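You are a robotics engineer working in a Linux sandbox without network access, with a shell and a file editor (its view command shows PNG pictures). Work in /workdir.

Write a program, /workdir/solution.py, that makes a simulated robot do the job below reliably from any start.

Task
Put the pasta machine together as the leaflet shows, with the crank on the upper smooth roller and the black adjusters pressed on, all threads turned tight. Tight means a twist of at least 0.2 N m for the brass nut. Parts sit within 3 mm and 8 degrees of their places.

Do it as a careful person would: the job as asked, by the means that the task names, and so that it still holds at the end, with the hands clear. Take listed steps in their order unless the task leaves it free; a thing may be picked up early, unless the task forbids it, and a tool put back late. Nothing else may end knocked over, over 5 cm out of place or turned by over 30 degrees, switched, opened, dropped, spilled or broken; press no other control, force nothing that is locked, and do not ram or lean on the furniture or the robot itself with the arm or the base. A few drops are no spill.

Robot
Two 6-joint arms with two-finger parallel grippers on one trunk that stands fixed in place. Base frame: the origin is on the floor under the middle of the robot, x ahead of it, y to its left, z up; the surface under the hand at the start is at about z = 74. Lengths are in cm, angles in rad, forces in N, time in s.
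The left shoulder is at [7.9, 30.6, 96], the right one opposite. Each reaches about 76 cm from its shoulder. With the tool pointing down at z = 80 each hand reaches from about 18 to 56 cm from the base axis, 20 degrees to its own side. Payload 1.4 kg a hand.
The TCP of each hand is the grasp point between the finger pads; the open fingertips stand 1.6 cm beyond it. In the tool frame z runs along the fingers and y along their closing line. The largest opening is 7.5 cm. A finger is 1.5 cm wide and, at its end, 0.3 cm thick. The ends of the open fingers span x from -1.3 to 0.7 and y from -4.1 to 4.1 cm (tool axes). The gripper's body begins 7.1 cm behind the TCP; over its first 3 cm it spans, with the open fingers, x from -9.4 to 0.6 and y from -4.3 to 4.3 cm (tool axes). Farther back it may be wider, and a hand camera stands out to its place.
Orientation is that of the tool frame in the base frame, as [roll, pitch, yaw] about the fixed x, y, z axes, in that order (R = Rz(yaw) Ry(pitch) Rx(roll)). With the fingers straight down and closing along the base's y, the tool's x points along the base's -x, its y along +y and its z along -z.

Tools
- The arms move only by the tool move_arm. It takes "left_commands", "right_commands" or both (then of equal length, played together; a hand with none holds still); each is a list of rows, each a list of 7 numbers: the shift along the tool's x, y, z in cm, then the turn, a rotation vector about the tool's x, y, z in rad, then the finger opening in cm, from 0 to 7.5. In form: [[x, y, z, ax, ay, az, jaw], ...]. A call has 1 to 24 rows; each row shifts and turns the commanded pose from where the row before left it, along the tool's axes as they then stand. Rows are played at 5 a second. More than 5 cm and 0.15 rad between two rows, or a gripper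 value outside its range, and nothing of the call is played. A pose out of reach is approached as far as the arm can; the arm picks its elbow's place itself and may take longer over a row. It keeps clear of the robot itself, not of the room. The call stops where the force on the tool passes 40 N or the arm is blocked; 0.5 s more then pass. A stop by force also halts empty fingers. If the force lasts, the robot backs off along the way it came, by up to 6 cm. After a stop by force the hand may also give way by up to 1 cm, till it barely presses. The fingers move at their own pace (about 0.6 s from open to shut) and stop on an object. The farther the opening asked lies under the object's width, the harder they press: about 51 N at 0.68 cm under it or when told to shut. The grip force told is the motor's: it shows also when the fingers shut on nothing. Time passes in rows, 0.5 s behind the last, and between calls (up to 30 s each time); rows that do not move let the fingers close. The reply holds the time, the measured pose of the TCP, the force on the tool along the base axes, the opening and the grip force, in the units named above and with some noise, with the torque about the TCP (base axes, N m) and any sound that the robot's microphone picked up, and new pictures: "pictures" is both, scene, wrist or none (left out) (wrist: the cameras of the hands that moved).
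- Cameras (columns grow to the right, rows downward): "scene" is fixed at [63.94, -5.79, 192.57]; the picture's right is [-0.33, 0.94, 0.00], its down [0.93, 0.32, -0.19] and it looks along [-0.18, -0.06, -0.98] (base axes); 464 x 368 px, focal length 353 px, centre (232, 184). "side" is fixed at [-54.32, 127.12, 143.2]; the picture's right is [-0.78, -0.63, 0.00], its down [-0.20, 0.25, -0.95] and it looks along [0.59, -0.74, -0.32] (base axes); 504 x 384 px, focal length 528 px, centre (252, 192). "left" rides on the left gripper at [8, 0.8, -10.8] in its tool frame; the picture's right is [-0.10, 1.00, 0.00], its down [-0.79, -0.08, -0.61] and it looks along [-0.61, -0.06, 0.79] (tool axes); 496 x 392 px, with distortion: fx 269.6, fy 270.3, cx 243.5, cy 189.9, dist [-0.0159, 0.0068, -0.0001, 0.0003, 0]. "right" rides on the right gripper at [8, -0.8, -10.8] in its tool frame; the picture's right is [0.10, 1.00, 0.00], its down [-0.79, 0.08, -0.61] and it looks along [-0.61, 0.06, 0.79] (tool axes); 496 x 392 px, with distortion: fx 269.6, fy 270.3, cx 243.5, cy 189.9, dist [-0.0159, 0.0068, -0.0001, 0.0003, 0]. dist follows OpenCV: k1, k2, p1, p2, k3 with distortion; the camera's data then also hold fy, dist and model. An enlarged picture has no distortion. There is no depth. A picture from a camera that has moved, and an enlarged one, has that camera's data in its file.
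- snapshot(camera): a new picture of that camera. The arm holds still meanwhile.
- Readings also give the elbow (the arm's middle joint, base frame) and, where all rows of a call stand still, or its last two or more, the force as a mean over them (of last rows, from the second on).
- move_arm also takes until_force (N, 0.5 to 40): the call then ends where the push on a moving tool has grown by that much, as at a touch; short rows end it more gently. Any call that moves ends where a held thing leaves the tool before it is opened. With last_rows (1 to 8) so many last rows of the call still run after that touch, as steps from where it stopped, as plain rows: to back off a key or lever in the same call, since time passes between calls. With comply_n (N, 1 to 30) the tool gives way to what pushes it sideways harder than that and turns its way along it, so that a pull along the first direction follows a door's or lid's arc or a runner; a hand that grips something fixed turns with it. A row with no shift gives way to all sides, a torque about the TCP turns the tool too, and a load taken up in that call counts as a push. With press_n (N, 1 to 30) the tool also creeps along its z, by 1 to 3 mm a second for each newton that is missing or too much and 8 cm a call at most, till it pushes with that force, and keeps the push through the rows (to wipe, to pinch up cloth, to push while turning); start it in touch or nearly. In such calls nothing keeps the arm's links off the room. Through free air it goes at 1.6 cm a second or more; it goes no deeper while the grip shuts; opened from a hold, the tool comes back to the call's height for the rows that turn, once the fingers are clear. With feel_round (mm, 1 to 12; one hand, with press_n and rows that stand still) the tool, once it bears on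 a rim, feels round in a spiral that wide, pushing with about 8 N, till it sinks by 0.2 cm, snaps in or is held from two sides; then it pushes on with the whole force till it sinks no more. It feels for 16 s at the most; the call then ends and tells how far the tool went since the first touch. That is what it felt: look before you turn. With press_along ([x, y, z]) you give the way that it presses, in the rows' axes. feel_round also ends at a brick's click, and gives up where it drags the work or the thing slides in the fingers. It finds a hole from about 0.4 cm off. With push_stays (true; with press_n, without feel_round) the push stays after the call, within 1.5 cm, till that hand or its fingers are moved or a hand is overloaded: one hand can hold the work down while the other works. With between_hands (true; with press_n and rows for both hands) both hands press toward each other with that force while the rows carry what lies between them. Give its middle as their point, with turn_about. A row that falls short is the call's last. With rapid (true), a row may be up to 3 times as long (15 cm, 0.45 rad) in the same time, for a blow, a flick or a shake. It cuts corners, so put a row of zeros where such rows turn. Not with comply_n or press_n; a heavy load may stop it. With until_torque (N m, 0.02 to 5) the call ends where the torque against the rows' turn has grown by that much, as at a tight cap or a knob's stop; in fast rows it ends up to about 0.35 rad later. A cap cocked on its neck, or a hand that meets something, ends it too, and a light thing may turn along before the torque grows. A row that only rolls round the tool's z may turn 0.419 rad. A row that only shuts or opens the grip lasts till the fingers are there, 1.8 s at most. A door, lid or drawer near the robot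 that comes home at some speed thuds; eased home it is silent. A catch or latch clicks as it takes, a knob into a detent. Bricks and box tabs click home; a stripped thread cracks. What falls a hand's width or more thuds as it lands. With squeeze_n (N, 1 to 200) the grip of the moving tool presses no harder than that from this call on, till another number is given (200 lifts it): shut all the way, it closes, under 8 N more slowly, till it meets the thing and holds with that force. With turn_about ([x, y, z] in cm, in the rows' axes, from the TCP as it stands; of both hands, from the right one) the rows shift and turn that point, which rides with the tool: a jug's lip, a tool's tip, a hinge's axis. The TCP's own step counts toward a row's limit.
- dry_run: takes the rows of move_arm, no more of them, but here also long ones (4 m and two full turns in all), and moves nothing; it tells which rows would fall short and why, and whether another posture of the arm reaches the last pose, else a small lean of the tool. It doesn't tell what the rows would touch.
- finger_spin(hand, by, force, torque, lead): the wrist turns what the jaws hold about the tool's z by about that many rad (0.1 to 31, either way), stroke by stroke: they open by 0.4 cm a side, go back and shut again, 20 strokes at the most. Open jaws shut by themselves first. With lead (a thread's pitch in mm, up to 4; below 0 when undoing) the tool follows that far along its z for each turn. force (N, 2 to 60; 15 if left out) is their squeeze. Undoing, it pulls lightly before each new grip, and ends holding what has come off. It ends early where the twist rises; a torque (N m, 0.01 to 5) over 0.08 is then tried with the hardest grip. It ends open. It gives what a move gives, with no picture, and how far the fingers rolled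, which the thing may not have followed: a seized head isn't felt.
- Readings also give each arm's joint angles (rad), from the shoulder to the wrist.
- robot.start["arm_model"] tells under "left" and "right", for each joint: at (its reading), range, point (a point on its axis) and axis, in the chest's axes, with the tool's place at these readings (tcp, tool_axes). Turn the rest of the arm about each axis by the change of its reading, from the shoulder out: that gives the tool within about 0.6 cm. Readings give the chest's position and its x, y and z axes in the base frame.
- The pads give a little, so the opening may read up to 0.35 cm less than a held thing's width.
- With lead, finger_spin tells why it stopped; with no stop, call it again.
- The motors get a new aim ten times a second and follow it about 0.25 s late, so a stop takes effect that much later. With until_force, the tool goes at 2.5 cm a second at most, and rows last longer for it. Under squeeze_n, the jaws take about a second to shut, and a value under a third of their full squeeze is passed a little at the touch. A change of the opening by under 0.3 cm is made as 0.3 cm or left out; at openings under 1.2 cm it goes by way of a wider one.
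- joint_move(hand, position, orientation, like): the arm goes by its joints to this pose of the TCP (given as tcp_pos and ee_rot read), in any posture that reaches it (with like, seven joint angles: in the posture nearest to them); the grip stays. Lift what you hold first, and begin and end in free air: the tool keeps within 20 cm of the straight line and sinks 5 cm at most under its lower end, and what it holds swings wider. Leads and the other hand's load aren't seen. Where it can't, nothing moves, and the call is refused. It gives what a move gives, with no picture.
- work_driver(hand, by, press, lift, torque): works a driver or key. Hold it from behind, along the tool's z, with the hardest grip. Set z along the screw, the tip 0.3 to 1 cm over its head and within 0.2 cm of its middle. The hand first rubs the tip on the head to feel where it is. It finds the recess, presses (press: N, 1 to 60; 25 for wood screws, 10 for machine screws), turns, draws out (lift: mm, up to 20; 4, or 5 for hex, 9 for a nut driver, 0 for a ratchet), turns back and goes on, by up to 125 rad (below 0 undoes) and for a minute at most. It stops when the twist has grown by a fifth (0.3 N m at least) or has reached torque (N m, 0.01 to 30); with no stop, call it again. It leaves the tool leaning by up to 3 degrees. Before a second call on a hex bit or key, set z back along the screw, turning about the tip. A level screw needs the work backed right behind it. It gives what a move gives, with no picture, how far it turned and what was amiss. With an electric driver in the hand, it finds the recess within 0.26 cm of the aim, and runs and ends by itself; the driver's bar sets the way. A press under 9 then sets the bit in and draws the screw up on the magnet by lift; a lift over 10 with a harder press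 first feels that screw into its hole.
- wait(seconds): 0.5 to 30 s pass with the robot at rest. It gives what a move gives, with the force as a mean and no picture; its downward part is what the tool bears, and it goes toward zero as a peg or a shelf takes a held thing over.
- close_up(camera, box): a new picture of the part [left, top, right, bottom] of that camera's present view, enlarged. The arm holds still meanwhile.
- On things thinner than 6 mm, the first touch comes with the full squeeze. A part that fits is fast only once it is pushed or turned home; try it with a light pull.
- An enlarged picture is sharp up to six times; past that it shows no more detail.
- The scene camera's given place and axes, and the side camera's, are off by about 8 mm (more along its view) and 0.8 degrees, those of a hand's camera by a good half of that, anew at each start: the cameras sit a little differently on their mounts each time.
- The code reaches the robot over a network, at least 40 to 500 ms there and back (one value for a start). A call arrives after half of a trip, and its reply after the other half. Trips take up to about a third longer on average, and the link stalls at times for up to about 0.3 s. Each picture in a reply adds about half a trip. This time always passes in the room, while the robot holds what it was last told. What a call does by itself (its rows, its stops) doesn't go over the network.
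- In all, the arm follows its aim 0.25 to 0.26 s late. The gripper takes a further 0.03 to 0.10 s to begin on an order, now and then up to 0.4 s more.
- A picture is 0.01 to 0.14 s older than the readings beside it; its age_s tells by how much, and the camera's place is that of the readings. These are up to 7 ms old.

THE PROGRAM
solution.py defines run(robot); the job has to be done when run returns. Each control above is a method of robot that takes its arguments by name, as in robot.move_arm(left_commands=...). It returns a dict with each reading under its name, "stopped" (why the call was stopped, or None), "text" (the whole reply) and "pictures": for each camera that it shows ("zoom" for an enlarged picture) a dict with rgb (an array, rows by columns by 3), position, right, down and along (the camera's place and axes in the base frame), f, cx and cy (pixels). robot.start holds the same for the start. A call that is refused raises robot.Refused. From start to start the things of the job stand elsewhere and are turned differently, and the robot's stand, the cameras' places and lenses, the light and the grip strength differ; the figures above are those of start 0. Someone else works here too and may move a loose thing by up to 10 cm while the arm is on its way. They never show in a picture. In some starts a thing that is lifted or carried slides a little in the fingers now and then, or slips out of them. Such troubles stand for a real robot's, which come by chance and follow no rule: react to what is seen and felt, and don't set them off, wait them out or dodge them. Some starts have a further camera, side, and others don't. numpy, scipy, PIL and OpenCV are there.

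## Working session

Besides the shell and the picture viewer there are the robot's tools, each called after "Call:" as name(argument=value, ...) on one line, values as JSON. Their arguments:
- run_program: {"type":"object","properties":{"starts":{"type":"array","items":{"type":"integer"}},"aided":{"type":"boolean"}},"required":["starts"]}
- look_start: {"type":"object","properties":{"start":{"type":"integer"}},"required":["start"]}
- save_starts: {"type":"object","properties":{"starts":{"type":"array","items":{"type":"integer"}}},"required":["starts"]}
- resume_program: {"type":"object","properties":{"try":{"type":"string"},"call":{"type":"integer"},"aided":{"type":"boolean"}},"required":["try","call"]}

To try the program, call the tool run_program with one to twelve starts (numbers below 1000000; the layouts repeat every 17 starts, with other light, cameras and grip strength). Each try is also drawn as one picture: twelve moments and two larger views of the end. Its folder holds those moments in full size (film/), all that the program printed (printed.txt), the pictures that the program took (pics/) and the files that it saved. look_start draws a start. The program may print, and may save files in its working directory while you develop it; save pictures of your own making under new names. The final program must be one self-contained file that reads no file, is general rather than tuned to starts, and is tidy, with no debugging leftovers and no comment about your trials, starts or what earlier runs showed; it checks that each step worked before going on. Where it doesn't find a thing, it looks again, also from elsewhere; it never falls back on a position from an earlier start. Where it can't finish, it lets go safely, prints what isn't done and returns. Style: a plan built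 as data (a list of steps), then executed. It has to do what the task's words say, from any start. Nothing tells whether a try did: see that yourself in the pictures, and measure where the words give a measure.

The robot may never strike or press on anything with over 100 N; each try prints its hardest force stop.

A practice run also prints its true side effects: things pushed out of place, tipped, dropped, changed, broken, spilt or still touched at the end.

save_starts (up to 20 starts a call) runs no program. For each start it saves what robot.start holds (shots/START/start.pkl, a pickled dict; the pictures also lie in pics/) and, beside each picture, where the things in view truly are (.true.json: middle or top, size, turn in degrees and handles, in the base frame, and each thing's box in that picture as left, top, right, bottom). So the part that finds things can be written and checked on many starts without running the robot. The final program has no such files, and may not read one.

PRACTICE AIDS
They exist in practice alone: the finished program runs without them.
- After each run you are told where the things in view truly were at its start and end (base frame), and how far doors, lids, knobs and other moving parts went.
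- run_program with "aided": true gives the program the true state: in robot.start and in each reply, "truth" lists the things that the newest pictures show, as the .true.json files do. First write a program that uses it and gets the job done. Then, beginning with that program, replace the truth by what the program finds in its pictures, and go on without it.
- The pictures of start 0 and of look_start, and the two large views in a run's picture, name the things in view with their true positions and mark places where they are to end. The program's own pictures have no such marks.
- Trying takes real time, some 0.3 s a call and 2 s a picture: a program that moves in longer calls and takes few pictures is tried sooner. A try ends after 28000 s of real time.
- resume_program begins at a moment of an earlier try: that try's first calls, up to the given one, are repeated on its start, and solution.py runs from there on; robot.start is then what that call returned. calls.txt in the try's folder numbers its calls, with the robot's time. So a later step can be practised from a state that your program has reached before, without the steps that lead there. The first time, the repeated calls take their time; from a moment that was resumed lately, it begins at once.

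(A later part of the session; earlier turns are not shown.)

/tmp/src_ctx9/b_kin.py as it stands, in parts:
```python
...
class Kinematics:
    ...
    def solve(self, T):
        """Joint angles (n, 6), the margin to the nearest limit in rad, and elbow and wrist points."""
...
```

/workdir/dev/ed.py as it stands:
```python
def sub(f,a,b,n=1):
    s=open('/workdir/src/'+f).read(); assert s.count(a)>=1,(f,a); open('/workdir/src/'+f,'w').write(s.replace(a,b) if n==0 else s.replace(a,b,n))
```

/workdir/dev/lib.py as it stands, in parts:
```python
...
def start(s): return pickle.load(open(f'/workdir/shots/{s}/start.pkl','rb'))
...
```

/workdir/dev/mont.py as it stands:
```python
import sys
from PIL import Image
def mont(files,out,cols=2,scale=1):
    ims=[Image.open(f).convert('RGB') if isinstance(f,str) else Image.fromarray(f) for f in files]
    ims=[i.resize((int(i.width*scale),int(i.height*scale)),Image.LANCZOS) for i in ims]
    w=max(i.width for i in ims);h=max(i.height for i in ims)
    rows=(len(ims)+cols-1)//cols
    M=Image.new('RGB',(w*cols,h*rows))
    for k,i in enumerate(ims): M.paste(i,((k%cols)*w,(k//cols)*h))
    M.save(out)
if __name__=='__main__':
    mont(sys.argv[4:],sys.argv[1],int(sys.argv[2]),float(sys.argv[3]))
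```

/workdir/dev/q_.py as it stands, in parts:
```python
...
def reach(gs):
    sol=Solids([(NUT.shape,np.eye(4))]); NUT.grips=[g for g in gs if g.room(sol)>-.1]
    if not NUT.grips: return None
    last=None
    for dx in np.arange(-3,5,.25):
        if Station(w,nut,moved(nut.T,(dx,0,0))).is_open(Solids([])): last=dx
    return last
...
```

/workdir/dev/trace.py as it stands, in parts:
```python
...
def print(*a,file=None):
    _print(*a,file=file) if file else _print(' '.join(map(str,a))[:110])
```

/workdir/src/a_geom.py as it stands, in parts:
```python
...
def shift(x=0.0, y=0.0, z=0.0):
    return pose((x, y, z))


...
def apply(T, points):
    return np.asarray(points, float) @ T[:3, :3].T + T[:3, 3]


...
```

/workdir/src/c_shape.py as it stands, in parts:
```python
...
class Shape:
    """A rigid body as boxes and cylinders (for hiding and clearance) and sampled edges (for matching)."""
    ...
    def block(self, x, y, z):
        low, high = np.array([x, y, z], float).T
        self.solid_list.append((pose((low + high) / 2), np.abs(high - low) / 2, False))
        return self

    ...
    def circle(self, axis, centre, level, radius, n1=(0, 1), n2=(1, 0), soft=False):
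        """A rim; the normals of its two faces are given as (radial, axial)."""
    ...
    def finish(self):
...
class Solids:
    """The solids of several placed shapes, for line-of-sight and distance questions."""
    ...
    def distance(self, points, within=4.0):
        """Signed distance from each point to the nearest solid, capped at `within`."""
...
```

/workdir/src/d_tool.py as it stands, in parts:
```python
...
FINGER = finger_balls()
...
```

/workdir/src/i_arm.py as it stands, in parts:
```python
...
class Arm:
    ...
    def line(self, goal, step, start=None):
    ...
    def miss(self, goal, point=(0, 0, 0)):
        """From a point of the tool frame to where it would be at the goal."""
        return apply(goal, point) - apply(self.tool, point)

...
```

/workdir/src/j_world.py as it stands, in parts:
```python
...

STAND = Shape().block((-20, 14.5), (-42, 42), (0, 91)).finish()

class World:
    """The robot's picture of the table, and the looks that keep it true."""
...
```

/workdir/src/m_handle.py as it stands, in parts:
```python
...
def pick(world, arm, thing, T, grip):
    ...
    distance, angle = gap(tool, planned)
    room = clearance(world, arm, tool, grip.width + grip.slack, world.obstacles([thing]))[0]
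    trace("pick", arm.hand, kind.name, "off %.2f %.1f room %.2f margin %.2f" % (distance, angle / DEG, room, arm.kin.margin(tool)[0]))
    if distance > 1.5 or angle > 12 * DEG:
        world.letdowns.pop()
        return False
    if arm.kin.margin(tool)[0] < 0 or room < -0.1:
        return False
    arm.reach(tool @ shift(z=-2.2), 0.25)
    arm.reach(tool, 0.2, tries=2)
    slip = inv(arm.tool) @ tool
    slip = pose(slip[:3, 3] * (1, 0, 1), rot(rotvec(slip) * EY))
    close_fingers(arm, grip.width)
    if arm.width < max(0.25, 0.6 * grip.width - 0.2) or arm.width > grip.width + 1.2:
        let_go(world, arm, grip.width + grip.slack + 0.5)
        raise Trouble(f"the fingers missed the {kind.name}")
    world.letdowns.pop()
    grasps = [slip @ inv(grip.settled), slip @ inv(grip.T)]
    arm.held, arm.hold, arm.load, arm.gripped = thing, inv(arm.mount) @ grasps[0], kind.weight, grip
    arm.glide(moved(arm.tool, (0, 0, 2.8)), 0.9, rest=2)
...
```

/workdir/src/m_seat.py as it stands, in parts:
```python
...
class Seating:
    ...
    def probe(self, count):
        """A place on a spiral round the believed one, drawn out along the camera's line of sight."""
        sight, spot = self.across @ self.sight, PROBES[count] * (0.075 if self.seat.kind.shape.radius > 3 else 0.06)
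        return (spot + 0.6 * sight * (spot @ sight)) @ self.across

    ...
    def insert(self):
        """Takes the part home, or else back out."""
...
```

```bash
cd /workdir/dev; cat > /tmp/tp2.py <<'E'
import sys; sys.path.insert(0,'/workdir/dev')
from lib import *
rows=pickle.load(open('/tmp/rows.pkl','rb'))
class Fake:
    def __init__(s): s.start=start(0)
w=World(Fake())
ok=[r for r in rows if not r[5]]; bad=[r for r in rows if r[2]]
def balls(r): c,rad=w.arms[r[0]].balls(r[1],3.0); return c[0],rad
S=6; im=np.full((100*S,3*70*S,3),255,np.uint8)
# panels: top view for z>91 ; side view |y|<12 ; side view 12<|y|<24
def px(k,u,v): return int((k*70+u+20)*S),int(v*S)
for r in ok:
    c,rad=balls(r)
    for p,a in zip(c,rad):
        if a<1.0: continue
        if 92<p[2]<104: cv2.circle(im,px(0,p[0],50-p[1]),int(a*S),(180,230,180),-1)
        if abs(p[1])<8: cv2.circle(im,px(1,p[0],150-p[2]),int(a*S),(180,230,180),-1)
        if 12<abs(p[1])<22: cv2.circle(im,px(2,p[0],150-p[2]),int(a*S),(180,230,180),-1)
for r in bad:
    for p,col in ((r[4][1],(0,0,255)),(r[4][2],(255,0,0))):
        if r[3]<2.0:
            cv2.circle(im,px(0,p[0],50-p[1]),3,col,-1)
            if abs(p[1])<10: cv2.circle(im,px(1,p[0],150-p[2]),3,col,-1)
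            else: cv2.circle(im,px(2,p[0],150-p[2]),3,col,-1)
for k in range(3):
    for u in range(-10,50,10): cv2.line(im,px(k,u,0),px(k,u,100),(150,150,150) if u else (0,0,0),1)
    for v in range(0,100,10): cv2.line(im,px(k,-20,v),px(k,50,v),(150,150,150) if v!=50 else (0,0,0),1)
cv2.imwrite('/tmp/p.png',im)
sol=Solids([(STAND,np.eye(4))])
cl=lambda r:(sol.distance(balls(r)[0],12)-balls(r)[1]).min()
a=np.array([cl(r) for r in bad]); print(len(bad),'bad passing my model',(a>0.03).sum()); b=np.array([cl(r) for r in ok]); print(len(ok),'ok refused by my model',(b<0.03).sum())
for r,x in zip(bad,a):
    if x>0.03: print(r[0],'short',r[3],'cl %.1f'%x,r[1][:3,3].round(),'elbow',r[4][0].round(),'wrist',r[4][1].round(),'centre',r[4][2].round(),'cam',apply(r[1],(8,0,-11)).round(), w.arms[r[0]].kin.solve(r[1])[0][0].round(2))
E
python3 /tmp/tp2.py | head -50
```

```text
168 bad passing my model 55
670 ok refused by my model 51
left short 6.5 cl 2.4 [25. -7. 76.] elbow [ 15.  14. 117.] wrist [ 24.  -2. 100.] centre [25. -4. 93.] cam [33.  2. 83.] [ 1.06  0.66  1.89  0.35  1.25 -1.29]
left short 1.4 cl 3.0 [27.  1. 81.] elbow [ 13.  14. 117.] wrist [ 21.  -5. 103.] centre [21. -5. 96.] cam [27.  7. 93.] [ 1.17  0.62  1.8   0.75  1.87 -0.85]
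left short 3.1 cl 0.2 [23. 20. 80.] elbow [  5.  30. 122.] wrist [ 20.  23. 104.] centre [21. 22. 96.] cam [28. 30. 88.] [ 0.47 -0.12  2.74  0.39  1.26 -1.69]
left short 9.2 cl 0.3 [21.  6. 80.] elbow [  8.  27. 122.] wrist [ 15.  18. 100.] centre [18. 14. 94.] cam [17. 19. 82.] [ 0.92  0.06  2.86 -0.54  1.31 -0.27]
left short 12.4 cl 4.0 [18. 17. 97.] elbow [  4.  46. 115.] wrist [  7.  21. 117.] centre [  8.  18. 110.] cam [ 6. 24. 98.] [ 1.43 -0.75  2.5   0.98  2.38  0.6 ]
left short 1.4 cl 3.4 [20. 24. 78.] elbow [ 18.  21. 119.] wrist [29. 13. 98.] centre [26. 15. 91.] cam [21. 27. 91.] [ 0.64  0.5   2.29  0.79  1.66 -0.52]
left short 11.0 cl 3.2 [20. 16. 95.] elbow [  6.  30. 122.] wrist [ 11.   7. 114.] centre [ 10.  10. 108.] cam [ 24.  10. 107.] [ 1.37 -0.09  2.22  1.39  2.01 -1.79]
left short 3.9 cl 0.1 [20. 14. 85.] elbow [ 14.  11. 114.] wrist [21. -7. 98.] centre [19. -2. 93.] cam [15. 10. 97.] [1.19 0.8  1.73 1.44 2.03 0.18]
left short 4.7 cl 1.8 [19. 21. 95.] elbow [ -5.  23. 118.] wrist [ 16.  36. 111.] centre [ 14.  35. 105.] cam [ 22.  25. 108.] [-0.55 -0.6   2.66  1.42  0.87  1.66]
left short 5.8 cl 1.6 [21. 14. 79.] elbow [  7.  29. 122.] wrist [ 19.  18. 104.] centre [21. 17. 96.] cam [19. 26. 86.] [ 0.73 -0.04  2.7   0.17  1.32 -0.61]
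left short 18.2 cl 0.1 [34. -1. 76.] elbow [ 14.  13. 116.] wrist [19.  3. 93.] centre [21. -1. 87.] cam [21. -6. 75.] [ 1.12  0.7   2.25 -0.44  2.56  1.27]
left short 12.3 cl 2.4 [ 32. -15.  77.] elbow [ 15.   6. 108.] wrist [ 23. -16.  99.] centre [ 24. -17.  92.] cam [ 19. -11.  81.] [1.21 1.08 1.11 0.7  2.25 0.64]
left short 7.7 cl 0.5 [21. 14. 79.] elbow [ 15.   7. 110.] wrist [21. -7. 90.] centre [19. -2. 86.] cam [19. 10. 92.] [ 1.19  1.01  1.69  1.31  2.02 -0.21]
left short 9.7 cl 1.6 [18.  4. 78.] elbow [ 25.  18. 113.] wrist [34. 13. 91.] centre [31. 15. 84.] cam [25.  3. 90.] [0.56 0.86 2.08 0.76 0.73 1.44]
left short 4.8 cl 1.8 [27. -8. 81.] elbow [ 12.  17. 120.] wrist [ 19.   0. 103.] centre [21. -4. 97.] cam [18.  1. 85.] [ 1.16  0.47  2.08 -0.06  1.82  0.16]
left short 5.0 cl 0.8 [21. 19. 81.] elbow [  8.  27. 122.] wrist [ 19.  13. 105.] centre [19. 13. 97.] cam [16. 25. 92.] [ 0.9   0.05  2.54  0.52  1.77 -0.34]
left short 6.1 cl 2.7 [19. -9. 79.] elbow [ 19.  11. 112.] wrist [31. -6. 99.] centre [30. -5. 91.] cam [ 21. -15.  91.] [0.97 0.9  1.49 0.99 1.1  1.82]
left short 3.5 cl 3.2 [20.  3. 82.] elbow [ 17.  13. 115.] wrist [ 29.  -5. 103.] centre [28. -3. 96.] cam [21.  9. 94.] [ 0.98  0.75  1.59  1.14  1.32 -0.21]
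left short 12.9 cl 1.1 [18. 20. 83.] elbow [  5.  31. 122.] wrist [ 22.  19. 107.] centre [21. 19. 99.] cam [10. 17. 93.] [ 0.6  -0.11  2.58  0.71  1.71  0.91]
left short 3.0 cl 3.2 [21. -2. 79.] elbow [ 16.   9. 111.] wrist [ 26. -12. 101.] centre [ 25. -10.  94.] cam [21.  3. 92.] [ 1.12  0.97  1.26  1.24  1.5  -0.17]
left short 16.0 cl 1.1 [20. 13. 87.] elbow [  1.  36. 121.] wrist [ 16.  19. 110.] centre [ 18.  16. 103.] cam [ 9. 17. 93.] [ 0.86 -0.38  2.62  0.48  1.7   0.59]
left short 7.6 cl 0.9 [21. 29. 76.] elbow [  8.  30. 122.] wrist [ 19.  27. 100.] centre [19. 27. 93.] cam [20. 18. 83.] [ 0.22 -0.01  2.91  0.22  1.97  1.77]
left short 10.8 cl 1.5 [ 32. -17.  83.] elbow [ 13.   5. 107.] wrist [ 20. -19. 102.] centre [ 20. -21.  95.] cam [ 18. -15.  82.] [1.3  1.16 0.83 0.92 2.58 0.85]
left short 12.2 cl 1.1 [ 28. -24.  83.] elbow [ 13.  11. 115.] wrist [20. -6. 98.] centre [ 22. -12.  95.] cam [ 17. -16.  82.] [ 1.2   0.75  1.8  -0.48  1.8   0.64]
left short 7.6 cl 0.6 [19.  6. 82.] elbow [ 14.   9. 112.] wrist [ 22. -11.  99.] centre [21. -7. 93.] cam [17.  6. 96.] [ 1.19  0.9   1.47  1.38  1.78 -0.04]
left short 9.7 cl 0.2 [19. 14. 78.] elbow [ 25.  30. 116.] wrist [21. 30. 91.] centre [20. 30. 84.] cam [19. 18. 91.] [ 0.02  0.71  2.85 -0.34  0.63  1.48]
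left short 3.9 cl 2.7 [ 19. -12.  78.] elbow [ 19.   9. 109.] wrist [ 31. -10.  98.] centre [30. -9. 91.] cam [ 20. -18.  90.] [1.01 1.05 1.22 1.13 1.11 1.8 ]
left short 13.3 cl 1.0 [ 30. -17.  82.] elbow [ 12.   9. 114.] wrist [ 17. -11. 100.] centre [ 18. -16.  94.] cam [ 18. -11.  81.] [1.31 0.84 1.54 0.11 2.39 0.42]
left short 5.8 cl 0.4 [25. -6. 85.] elbow [ 10.  10. 114.] wrist [ 15. -13. 105.] centre [ 15. -13.  98.] cam [22. -1. 97.] [ 1.36  0.8   1.39  1.04  2.13 -0.57]
left short 3.1 cl 2.5 [19. 19. 86.] elbow [ 16.  18. 119.] wrist [ 29.   4. 102.] centre [26.  8. 96.] cam [16. 16. 99.] [0.83 0.54 1.99 1.28 1.79 0.3 ]
left short 3.4 cl 1.0 [32. 11. 85.] elbow [  9.  25. 122.] wrist [ 18.  10. 104.] centre [20.  7. 97.] cam [18. 12. 85.] [ 1.02  0.15  2.48 -0.03  2.47  0.51]
right short 2.3 cl 1.8 [32.  2. 79.] elbow [ 13. -16. 118.] wrist [20. -1. 99.] centre [21.  2. 92.] cam [19.  3. 79.] [ 1.12  0.56  2.13 -0.05  2.42  0.97]
right short 1.5 cl 2.7 [ 19. -10.  83.] elbow [ 19. -17. 117.] wrist [ 32.  -2. 102.] centre [30. -4. 95.] cam [ 21. -14.  95.] [ 0.82  0.67  1.79  1.16  1.3  -0.12]
right short 3.3 cl 1.0 [20. -9. 76.] elbow [ 16.  -7. 109.] wrist [23.  9. 92.] centre [22.  5. 86.] cam [17. -7. 89.] [1.15 1.05 1.54 1.24 1.87 0.1 ]
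right short 1.2 cl 2.1 [ 19. -12.  82.] elbow [ 11. -26. 122.] wrist [ 26. -14. 105.] centre [ 25. -15.  98.] cam [14. -7. 94.] [0.68 0.17 2.37 0.74 1.49 1.32]
right short 1.3 cl 1.8 [21. -7. 83.] elbow [  7. -29. 122.] wrist [ 20. -15. 106.] centre [ 22. -12.  99.] cam [ 22. -19.  88.] [ 0.84 -0.02  2.54  0.21  1.12 -0.75]
right short 1.0 cl 2.9 [20. 13. 82.] elbow [ 19. -14. 115.] wrist [28. -2. 95.] centre [30.  0. 88.] cam [19.  6. 94.] [ 0.9   0.78  1.96 -0.06  0.64  1.62]
right short 2.3 cl 0.4 [ 22. -19.  86.] elbow [ -0. -36. 120.] wrist [ 15. -20. 109.] centre [ 17. -18. 102.] cam [ 12. -25.  92.] [ 0.82 -0.43  2.68  0.49  1.89  0.11]
right short 1.2 cl 1.7 [ 21. -11.  80.] elbow [ 11. -25. 122.] wrist [ 24. -11. 105.] centre [ 24. -11.  97.] cam [ 25. -21.  88.] [ 0.82  0.2   2.35  0.56  1.21 -1.  ]
right short 2.6 cl 2.0 [ 19. -12.  80.] elbow [ 17. -13. 115.] wrist [27.  2. 98.] centre [25. -1. 92.] cam [ 16. -12.  93.] [0.98 0.74 1.82 1.13 1.64 0.15]
right short 2.6 cl 2.0 [ 25. -10.  75.] elbow [ 14. -24. 121.] wrist [ 22. -18.  98.] centre [ 24. -17.  91.] cam [ 31. -21.  80.] [ 0.63  0.29  2.65 -0.07  1.02 -1.57]
right short 4.6 cl 1.8 [19.  7. 77.] elbow [ 19. -12. 113.] wrist [31.  4. 97.] centre [30.  3. 89.] cam [28. -4. 78.] [ 0.93  0.88  1.62  0.81  0.59 -1.2 ]
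right short 2.2 cl 0.2 [ 20. -29.  85.] elbow [ 16. -17. 118.] wrist [22. -8. 95.] centre [ 19. -13.  90.] cam [ 18. -24.  98.] [ 0.95  0.58  2.37  1.03  2.22 -0.29]
right short 4.9 cl 0.4 [25. 13. 76.] elbow [ 13. -13. 117.] wrist [18.  0. 96.] centre [20.  5. 91.] cam [27.  1. 80.] [ 1.19  0.67  2.11 -0.4   1.45 -0.78]
right short 2.0 cl 0.7 [ 22. -11.  82.] elbow [ 13. -17. 119.] wrist [ 22.   0. 103.] centre [21. -2. 96.] cam [ 25. -15.  95.] [ 1.08  0.5   1.99  0.95  1.71 -0.81]
right short 2.3 cl 0.2 [28. -9. 76.] elbow [ 14. -22. 121.] wrist [ 25. -12. 101.] centre [ 27. -11.  93.] cam [ 17. -11.  84.] [0.75 0.36 2.38 0.1  1.71 0.66]
right short 1.9 cl 1.6 [ 30. -19.  76.] elbow [ 14. -27. 122.] wrist [ 25. -23.  99.] centre [ 28. -22.  92.] cam [ 18. -19.  83.] [ 0.36  0.26  2.64 -0.16  1.57  0.47]
right short 2.0 cl 2.0 [26.  0. 79.] elbow [ 14. -11. 114.] wrist [ 23.   9. 101.] centre [22.  8. 94.] cam [31. -3. 91.] [ 1.16  0.81  1.55  0.99  1.73 -1.1 ]Exception ignored on flushing sys.stdout:
BrokenPipeError: [Errno 32] Broken pipe
```

View /tmp/p.png

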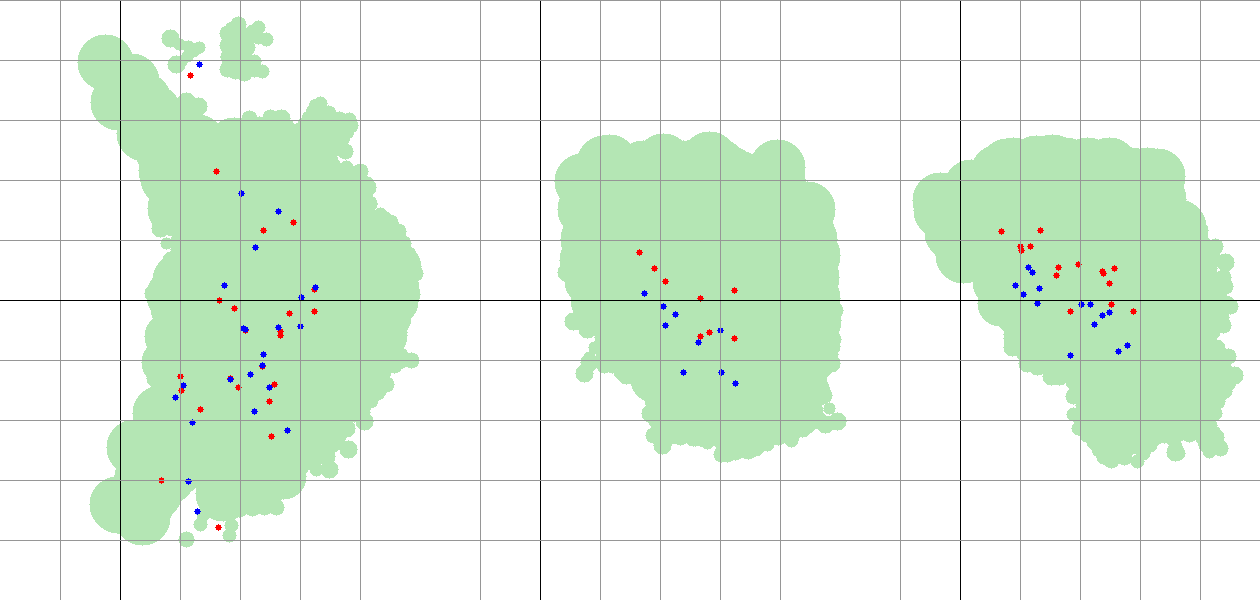

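```bash
cd /workdir/dev; cat > /tmp/tp3.py <<'E'
import sys; sys.path.insert(0,'/workdir/dev')
from lib import *
D=pickle.load(open('/workdir/runs/049_start91/probe.pkl','rb'))
class Fake:
    def __init__(s): s.start=start(0)
w=World(Fake())
S=[(h,T,'body' in t) for h,T,t in D if t.startswith('every') or ('body' in t and 'no clear' in t)]
y=np.array([s[2] for s in S]); C=[]
for h,T,_ in S:
    c,rad=w.arms[h].balls(T,3.0); C.append(c[0])
C=np.array(C); nf=2*len(FINGER); n=len(rad)
groups={'finger':range(nf),'palm':range(nf,nf+20),'body':range(nf+20,nf+23),'stalk':range(nf+23,nf+27),'cam':[nf+27],'upper':range(nf+28,nf+33),'fore':range(nf+33,nf+38),'neck':[nf+38]}
def dist(X,Z,Y=42):
    d=np.stack([C[...,0]-X,np.abs(C[...,1])-Y,C[...,2]-Z],-1); return np.linalg.norm(np.maximum(d,0),axis=-1)+np.minimum(d.max(-1),0)
best=[]
for X in np.arange(11,20,1.):
  for Z in np.arange(86,100,1.):
    d=dist(X,Z)-rad; G=np.array([d[:,list(g)].min(1) for g in groups.values()])
    m=np.array([np.sort(g[~y])[1]-1e-6 for g in G])
    pred=(G<m[:,None]).any(0); best.append(((pred&y).sum(),X,Z,m.round(1)))
best.sort(key=lambda b:-b[0])
print(y.sum(),list(groups)); [print(b) for b in best[:6]]
_,X,Z,m=best[0]; d=dist(X,Z)-rad; G=np.array([d[:,list(g)].min(1) for g in groups.values()]); pred=(G<m[:,None]).any(0)
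print([(k,int(((G[i]<m[i])&y).sum())) for i,k in enumerate(groups)])
for i in np.flatnonzero(y&~pred): h,T,_=S[i]; print(h,T[:3,3].round(),'cam',C[i,nf+27].round(),'body',C[i,nf+21].round(),(G[:,i]-m).round(1),w.arms[h].kin.solve(T)[0][0].round(2))
E
python3 /tmp/tp3.py | head -50
```

```text
154 ['finger', 'palm', 'body', 'stalk', 'cam', 'upper', 'fore', 'neck']
(np.int64(127), np.float64(17.0), np.float64(87.0), array([-0.7,  0.4, -2. ,  0.7, -1.2,  5.5,  1.4, -0.8]))
(np.int64(127), np.float64(18.0), np.float64(88.0), array([-1.7, -0.6, -3. , -0.3, -2.2,  4.5,  0.3, -1.9]))
(np.int64(127), np.float64(19.0), np.float64(89.0), array([-2.7, -1.6, -4. , -1.3, -3.2,  3.5, -0.7, -2.9]))
(np.int64(125), np.float64(16.0), np.float64(86.0), array([ 0.4,  1.4, -0.7,  2. , -0.2,  6.5,  2.6,  0.6]))
(np.int64(122), np.float64(17.0), np.float64(86.0), array([-0.5,  0.4, -1.1,  1.7, -0.2,  6.5,  2.3,  0.1]))
(np.int64(122), np.float64(18.0), np.float64(87.0), array([-1.5, -0.6, -2.2,  0.7, -1.2,  5.5,  1.3, -0.9]))
[('finger', 65), ('palm', 93), ('body', 33), ('stalk', 58), ('cam', 42), ('upper', 0), ('fore', 13), ('neck', 14)]
left [23. 33. 89.] cam [ 8. 35. 90.] body [ 16.  38. 100.] [ 4.4  3.7 10.1  3.4  2.4  2.8 15.8 14.5] [-0.91 -0.68  2.8   0.71  0.66 -0.65]
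left [27.  1. 81.] cam [28.  7. 94.] body [22. -4. 93.] [ 3.6  0.1  4.8  7.1 12.8  3.  10.4  9. ] [ 1.17  0.62  1.8   0.75  1.87 -0.85]
left [18. 17. 97.] cam [ 6. 25. 98.] body [ 10.  17. 108.] [ 8.4 11.6 18.  11.3 10.8  2.5 22.4 22.5] [ 1.43 -0.75  2.5   0.98  2.38  0.6 ]
left [20. 24. 78.] cam [22. 28. 92.] body [26. 16. 89.] [ 1.6  0.8  6.4  5.1  6.6  3.3 10.1  9.2] [ 0.64  0.5   2.29  0.79  1.66 -0.52]
left [19. 21. 95.] cam [ 22.  25. 109.] body [ 14.  33. 102.] [ 6.2  5.4 11.8 15.2 22.   3.1 18.3 17. ] [-0.55 -0.6   2.66  1.42  0.87  1.66]
left [19. -9. 79.] cam [ 20. -15.  92.] body [28. -5. 89.] [ 0.9  2.2  8.6  5.3  5.8  2.  11.9 11.6] [0.97 0.9  1.49 0.99 1.1  1.82]
left [20.  3. 82.] cam [22. 10. 95.] body [27. -2. 93.] [ 1.4  2.   7.8  7.8  8.8  2.6 13.8 12.9] [ 0.98  0.75  1.59  1.14  1.32 -0.21]
left [18. 20. 83.] cam [ 9. 17. 94.] body [22. 20. 96.] [ 0.1  1.2  6.7  5.6  6.3  3.9 14.2 12.8] [ 0.6  -0.11  2.58  0.71  1.71  0.91]
left [21. -2. 79.] cam [22.  3. 93.] body [25. -9. 91.] [ 1.6  0.5  5.7  5.6  7.2  1.7 10.4  9.5] [ 1.12  0.97  1.26  1.24  1.5  -0.17]
left [ 19. -12.  78.] cam [ 20. -18.  91.] body [29. -9. 88.] [ 0.9  2.4  8.8  4.6  4.9  1.3 11.4 11.5] [1.01 1.05 1.22 1.13 1.11 1.8 ]
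left [19. 19. 86.] cam [ 16.  16. 100.] body [25. 10. 94.] [ 0.7  1.7  7.7  7.9 12.3  3.2 13.3 12.3] [0.83 0.54 1.99 1.28 1.79 0.3 ]
right [ 19. -10.  83.] cam [ 21. -15.  96.] body [29. -5. 92.] [ 0.9  3.   9.1  8.4  9.7  2.9 15.  14.1] [ 0.82  0.67  1.79  1.16  1.3  -0.12]
right [20. 10. 86.] cam [ 9. 12. 96.] body [18.  3. 98.] [ 0.2  2.1  7.5  7.8  8.2  3.7 14.8 13.5] [1.23 0.32 2.04 0.43 1.79 1.95]
right [ 19. -12.  82.] cam [14. -8. 95.] body [ 24. -15.  95.] [ 0.8  1.   7.2  5.9  7.3  3.9 14.  12.8] [0.68 0.17 2.37 0.74 1.49 1.32]
right [21. -7. 83.] cam [ 23. -20.  88.] body [ 21. -11.  97.] [ 0.6  0.7  7.   4.2  5.9  4.  13.  12. ] [ 0.84 -0.02  2.54  0.21  1.12 -0.75]
right [20. 13. 82.] cam [19.  5. 95.] body [29.  3. 86.] [1.1 2.6 9.1 5.7 7.5 2.5 7.3 8.9] [ 0.9   0.78  1.96 -0.06  0.64  1.62]
right [ 22. -19.  86.] cam [ 11. -26.  93.] body [ 19. -18. 100.] [ 2.7  3.   9.3  5.6  5.6  3.5 16.  14.8] [ 0.82 -0.43  2.68  0.49  1.89  0.11]
right [ 21. -11.  80.] cam [ 26. -21.  89.] body [ 23. -10.  94.] [ 0.3  0.5  5.7  6.6  8.9  3.9 12.8 11.6] [ 0.82  0.2   2.35  0.56  1.21 -1.  ]
right [19.  7. 77.] cam [29. -4. 77.] body [28.  4. 88.] [ 0.   2.1  7.4  8.9 11.5  2.1 10.7 10.8] [ 0.93  0.88  1.62  0.81  0.59 -1.2 ]
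right [ 18. -20.  95.] cam [ 20. -27. 107.] body [ 13. -33.  98.] [ 3.6  1.6  8.1 12.  20.2  3.7 12.2 11.4] [-0.64 -0.34  2.82  1.31  0.66  1.31]
right [ 30. -19.  76.] cam [ 18. -20.  83.] body [ 29. -21.  89.] [11.2  8.7 10.3  1.2  0.3  3.8  8.5  9. ] [ 0.36  0.26  2.64 -0.16  1.57  0.47]
right [19. 11. 82.] cam [21.  3. 94.] body [31.  4. 85.] [ 0.5  3.8 10.3  6.4  7.3  1.8 10.4 11.8] [0.88 0.95 1.65 0.5  0.5  1.13]
right [ 23. -23.  84.] cam [ 10. -29.  89.] body [ 18. -24.  98.] [ 2.   1.3  7.3  1.7  1.3  2.4 12.9 12.1] [ 0.53 -0.79  2.95  0.35  1.75  0.07]
right [ 19. -21.  93.] cam [ 13. -35.  92.] body [ 13. -28. 104.] [ 4.9  7.8 13.8  5.9  5.1  0.3 12.3 17.4] [-0.06 -1.26  2.78  0.97  0.76 -0.97]
right [ 20. -31.  95.] cam [ 22. -29. 109.] body [ 13. -22. 102.] [ 6.2  5.6 11.6 15.3 22.   3.4 18.4 17.1] [ 1.01 -0.48  2.6   1.36  2.18 -1.29]
right [ 25. -23.  78.] cam [ 29. -21.  92.] body [ 24. -11.  86.] [ 2.6  0.1  5.1  6.7 12.8  2.7  5.7  5.2] [ 0.86  0.72  2.15  0.9   1.96 -0.95]
right [20.  4. 81.] cam [13. 14. 89.] body [23.  7. 95.] [ 0.7  0.3  6.4  1.8  2.1  2.2 12.4 11.3] [1.17 0.85 1.34 1.38 1.77 1.94]
right [ 19. -26.  92.] cam [ 21. -22. 106.] body [ 10. -18. 100.] [ 3.9  3.2  9.5 13.  19.3  3.8 15.7 14.7] [ 1.34 -0.23  2.57  1.3   2.1  -1.19]
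```

```bash
cd /workdir/dev; sed -i '/^best=\[\]/,$d' /tmp/tp3.py; cat >> /tmp/tp3.py <<'E'
far=np.array([s[1][0,3]>23 for s in S])
for X in (14.5,16.5,17,17.5,18,18.5):
    print(X,[(Z,int(((c:=(dist(X,Z)-rad).min(1))[y&far]>0.03).sum()),int((c[~y&far]<0.03).sum())) for Z in (87,88,89,90,91,92)])
print((y&far).sum(),(~y&far).sum())
E
python3 /tmp/tp3.py
```

```text
14.5 [(87, 20, 5), (88, 20, 8), (89, 20, 14), (90, 18, 20), (91, 16, 25), (92, 15, 33)]
16.5 [(87, 3, 8), (88, 3, 14), (89, 3, 23), (90, 3, 33), (91, 3, 39), (92, 3, 46)]
17 [(87, 2, 11), (88, 2, 17), (89, 2, 25), (90, 2, 35), (91, 2, 42), (92, 2, 53)]
17.5 [(87, 0, 16), (88, 0, 22), (89, 0, 31), (90, 0, 45), (91, 0, 52), (92, 0, 62)]
18 [(87, 0, 20), (88, 0, 29), (89, 0, 38), (90, 0, 54), (91, 0, 62), (92, 0, 72)]
18.5 [(87, 0, 28), (88, 0, 37), (89, 0, 51), (90, 0, 68), (91, 0, 75), (92, 0, 84)]
50 533
```

```bash
cd /workdir/dev; python3 - <<'E'
from ed import sub
sub('j_world.py','''STAND = Shape().block((-20, 14.5), (-42, 42), (0, 91)).finish()''','''STAND = Shape().block((-20, 14.5), (-42, 42), (0, 90)).block((-20, 17.6), (-42, 42), (0, 87.5)).finish()''')
sub('m_handle.py','''    arm.reach(tool @ shift(z=-2.2), 0.25)
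''','''    arm.reach(tool @ shift(z=-2.2), 0.25)
    if np.linalg.norm(arm.miss(tool @ shift(z=-2.2))) > 0.8:
        return False
''')
E
cd ..; awk '$1>="c1265" && $1<="c1310" && length($1)==5' runs/048_start89/log.txt | grep -v " sight " | cut -c1-260; awk '/STEP fit the side frame at the guard end/{f++} f==1' runs/048_start89/log.txt | grep -vE "survey|rivals" | cut -c1-170 | head -48
```

```text
c1269 p328 t2578 rivals [(np.float64(0.63), np.float64(1.0), 0.0, 0), (np.float64(0.77), np.float64(1.0), 0.0, 0), (np.float64(0.57), np.float64(0.82), 0.0, 0), (np.float64(0.21), np.float64(0.26), 0.0, 1), (np.float64(0.12), np.float64(0.0), 0.0, 2)]
c1269 p328 t2578 thing adjuster score 0.77 [-0.18  0.44  0.04] turn 4.6 [ 40.83 -43.06  75.13]
c1269 p328 t2578 pick right adjuster off 0.51 4.6 room 0.53 margin 0.80
c1276 p329 t2590 held adjuster support 0.81 seen 89 [-0.   -0.01  0.04] [ 0.03  0.2  -0.01] width 2.25
c1279 p330 t2597 held adjuster support 0.72 seen 89 [-0.  0. -0.] [-0.    0.04  0.01] width 2.25
c1281 p330 t2602 put adjuster [0.09 0.12 0.1 ]
c1284 p330 t2606 TEXT ['the right forearm leant on something, up to 9 N'] None
c1285 p330 t2612 TEXT ['the right forearm leant on something, up to 7 N'] None
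c1287 p331 t2615 rivals [(np.float64(0.79), np.float64(0.73), 0.0, 1)]
c1287 p331 t2615 thing adjuster score 0.89 [0.34 0.48 0.05] turn 1.8 [ 42.9  -39.92  75.7 ]
c1287 p331 t2615 pick right adjuster off 0.63 1.8 room 1.44 margin 0.84
c1294 p332 t2626 held adjuster support 0.78 seen 145 [ 0.07 -0.    0.05] [ 0.18 -0.98  0.  ] width 2.29
c1297 p333 t2632 held adjuster support 0.71 seen 99 [0.   0.01 0.01] [-0.11 -0.24  0.  ] width 2.29
c1297 p333 t2632 approach room [0.38 1.03] [0.18 0.18] [-0.19 -0.3   2.3 ] [-0.07  0.11 -0.11]
c1298 p333 t2636   move [ 1.3 -0.4] [0. 0. 0.] 0.0 -> [-0.15 -0.08  1.01] [ 0.42 -0.14  0.16] [-2.1, 1.4, 12.4]
c1299 p334 t2636 held adjuster support 0.72 seen 96 [-0.01  0.    0.01] [-0.08 -0.22 -0.  ] width 2.29
c1299 p334 t2636 held adjuster support 0.73 seen 95 [-0.01  0.   -0.  ] [-0.07 -0.2  -0.  ] width 2.29
c1299 p334 t2636   in touch [-0.21 -0.14  1.  ] [ 0.22 -0.04  0.18]
c1300 p334 t2638   move 2.0 [0.14 0.09 0.  ] -0.0 -> [ 0.06 -0.17  1.84] [-0.15 -0.07  0.41] [0.6, -0.3, -1.5]
c1301 p334 t2641   move [ 1.3 -0.4] [0.14 0.09 0.  ] -0.0 -> [0.11 0.2  0.12] [-0.11 -0.15 -0.23] [-1.2, 1.1, 6.1]
c1302 p334 t2643   move -1.2 [0.06 0.1  0.  ] 0.0 -> [0.04 0.15 0.14] [ 0.5  -0.41  0.07] [-1.2, 1.5, 11.7]
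c1303 p334 t2644   press 5 [-2.6, -0.2, 10.4] [-0.08  0.01 -0.18]
c1304 p334 t2646   press 10 [-1.2, -0.2, 14.1] [-0.07 -0.   -0.2 ]
c1305 p334 t2647   press 15 [-0.7, 0.7, 20.1] [-0.09 -0.02 -0.19]
c1306 p334 t2648 TEXT ['heard: snap'] 'snap'
c1306 p334 t2648   press 20 [-1.5, -0.5, 22.9] [ 0.01  0.01 -0.11]
c1310 p335 t2653 measure adjuster support 0.87 seen 146 [ 0.    0.   -0.11] [ 0.01 -0.02 -0.  ]
c1310 p335 t2653 CHECKPOINT 24 real 2792 cpu 237
c1310 p335 t2653 STEP press home the adjuster at the crank end
c1310 p335 t2653 CHECKPOINT 25 real 2792 cpu 237
c1310 p335 t2653 STEP fit the crank
c179 p59 t371 STEP fit the side frame at the guard end
c182 p60 t376 thing side frame score 0.84 [-0.56 -0.12 -0.07] turn 1.3 [ 59.91 -27.09  79.52]
c182 p60 t376 pick right side frame off 0.59 1.3 room 2.95 margin 1.26
c189 p61 t387 held side frame support 0.89 seen 129 [-0.22  0.04  0.23] [-0.15 -1.54 -0.48] width 1.39
c191 p62 t392 sight right support 0.70 seen 2 strain 0.0 [ 0. -0. -0.] [-0.  0. -0.]
c191 p62 t392 sight right support 1.00 seen 2 strain 0.0 [ 0.   -0.05 -0.  ] [-0.02  0.   -0.  ]
c192 p63 t392 sight None support 0.64 seen 235 strain 0.0 [ 0.02  0.   -0.  ] [-0.    0.01  0.01]
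c192 p63 t392 sight None support 0.67 seen 224 strain 0.0 [-0.17 -0.29 -0.  ] [0.01 0.   0.58]
c192 p63 t392 held side frame support 0.91 seen 131 [-0.04 -0.    0.04] [-0.02  0.05  0.03] width 1.39
c192 p63 t392 approach room [0.25 2.95] [0.8  0.62] [-0.34 -0.15 13.63] [0.66 0.45 0.4 ]
c193 p63 t396   move 12.7 [0. 0. 0.] 0.0 -> [-0.29 -0.08 13.07] [ 0.47  0.42 -0.  ] [-1.4, -1.1, -2.9]
c194 p63 t398   move [12.3 10.6] [0. 0. 0.] 0.0 -> [-1.01  0.27 11.52] [1.01 1.25 0.44] [-0.3, 0.9, -0.6]
c195 p64 t398 sight right support 0.41 seen 22 strain 0.0 [ 0.01 -0.    0.01] [ 0.   -0.   -0.01]
c195 p64 t398 sight right support 0.93 seen 32 strain 0.8 [-0.33  0.04 -0.07] [-0.06  0.11  0.5 ]
c196 p65 t398 sight None support 0.70 seen 232 strain 0.1 [ 0.02 -0.01  0.  ] [0.01 0.01 0.01]
c196 p65 t398 sight None support 0.73 seen 228 strain 0.0 [-0.14 -0.21  0.  ] [0.01 0.   0.44]
c196 p65 t398 held side frame support 0.93 seen 132 [-0.   -0.01  0.04] [ 0.05  0.3  -0.02] width 1.39
c196 p65 t398 held side frame support 0.94 seen 130 [-0.02 -0.01  0.04] [ 0.05  0.25 -0.01] width 1.39
c196 p65 t398   in touch [-1.    0.32 11.51] [0.76 1.22 0.42]
c197 p65 t402   move 13.0 [-1.    0.32  0.  ] 0.0 -> [-1.02  0.39 13.32] [0.33 0.53 0.03] [-2.5, -3.8, -4.0]
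c198 p65 t404   move 13.815362310194914 [ 0.65 -0.21  0.  ] -0.0 -> [ 0.26 -0.03 13.88] [0.26 0.13 0.22] [1.1, 2.5, -2.7]
c199 p65 t406   move 12.7 [0. 0. 0.] 0.0 -> [ 0.01 -0.05 12.97] [ 0.03  0.08 -0.2 ] [-0.3, 0.5, -0.9]
c200 p65 t409   move [12.3 10.6] [ 0.65 -0.21  0.  ] -0.0 -> [ 0.17  0.55 11.83] [ 1.78  1.29 -0.38] [0.5, 0.0, -1.4]
c201 p66 t409 sight right support 0.00 seen 0 strain 0.0 [0. 0. 0.] [0. 0. 0.]
c201 p66 t409 sight right support 0.00 seen 0 strain 0.0 [0. 0. 0.] [0. 0. 0.]
c202 p67 t409 sight None support 0.58 seen 292 strain 0.0 [ 0.01 -0.01 -0.  ] [0.   0.01 0.01]
c202 p67 t409 sight None support 0.60 seen 290 strain 0.0 [-0.1  -0.22 -0.01] [0.   0.   0.43]
c202 p67 t409 held side frame support 0.93 seen 132 [ 0.01 -0.01  0.02] [ 0.02  0.09 -0.04] width 1.39
c202 p67 t409 held side frame support 0.90 seen 131 [-0.04  0.01  0.25] [-0.05 -0.51 -0.02] width 1.39
c202 p67 t409   in touch [ 0.17  0.48 11.87] [ 2.29  1.29 -0.33]
c203 p67 t412   move 13.0 [ 0.54 -0.52  0.  ] 0.0 -> [ 0.73 -0.17 13.24] [ 0.47  0.01 -0.56] [-2.2, -3.2, -4.0]
c204 p67 t415   move [12.3 10.6] [ 0.54 -0.52  0.  ] 0.0 -> [ 0.02  0.46 11.66] [ 1.88  1.07 -0.78] [1.5, 0.6, -0.9]
c205 p68 t415 sight right support 0.00 seen 0 strain 0.0 [ 0.  0. -0.] [0. 0. 0.]
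c205 p68 t415 sight right support 0.00 seen 0 strain 0.0 [ 0.  0. -0.] [0. 0. 0.]
c206 p69 t415 sight None support 0.61 seen 275 strain 0.0 [ 0.01 -0.01 -0.  ] [0.   0.01 0.01]
c206 p69 t415 sight None support 0.62 seen 272 strain 0.0 [-0.09 -0.19 -0.  ] [0.01 0.   0.36]
c206 p69 t415 held side frame support 0.93 seen 131 [-0.01 -0.01  0.05] [0.07 0.35 0.01] width 1.39
c206 p69 t415 held side frame support 0.67 seen 123 [0.11 0.05 0.22] [-0.21 -1.48  0.51] width 1.39
c206 p69 t415   in touch [ 0.03  0.51 11.63] [ 1.54  1.04 -0.83]
c207 p69 t419   move 13.0 [ 0.56 -0.76  0.  ] 0.0 -> [ 0.64 -0.43 12.71] [ 0.08 -0.04 -0.43] [-0.1, 0.6, -4.4]
c208 p69 t422   move [12.3 10.6] [ 0.56 -0.76  0.  ] 0.0 -> [-0.11 -0.17 12.39] [ 1.29  1.27 -0.07] [-1.8, 0.2, 4.0]
c209 p70 t422 sight right support 0.00 seen 0 strain 0.0 [-0.  0.  0.] [0. 0. 0.]
c209 p70 t422 sight right support 0.00 seen 0 strain 0.0 [-0.  0.  0.] [0. 0. 0.]
c210 p71 t422 sight None support 0.61 seen 281 strain 0.0 [ 0.01 -0.01 -0.  ] [0.   0.01 0.01]
c210 p71 t422 sight None support 0.61 seen 278 strain 0.0 [-0.08 -0.19 -0.  ] [0.01 0.   0.36]
c210 p71 t422 held side frame support 0.92 seen 131 [0.   0.   0.02] [ 0.01  0.17 -0.02] width 1.39
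c210 p71 t422 held side frame support 0.74 seen 151 [ 0.08 -0.04 -0.08] [ 0.09 -1.02 -0.09] width 1.39
c210 p71 t422   in touch [-0.11 -0.15 12.38] [ 1.12  1.24 -0.06]
```

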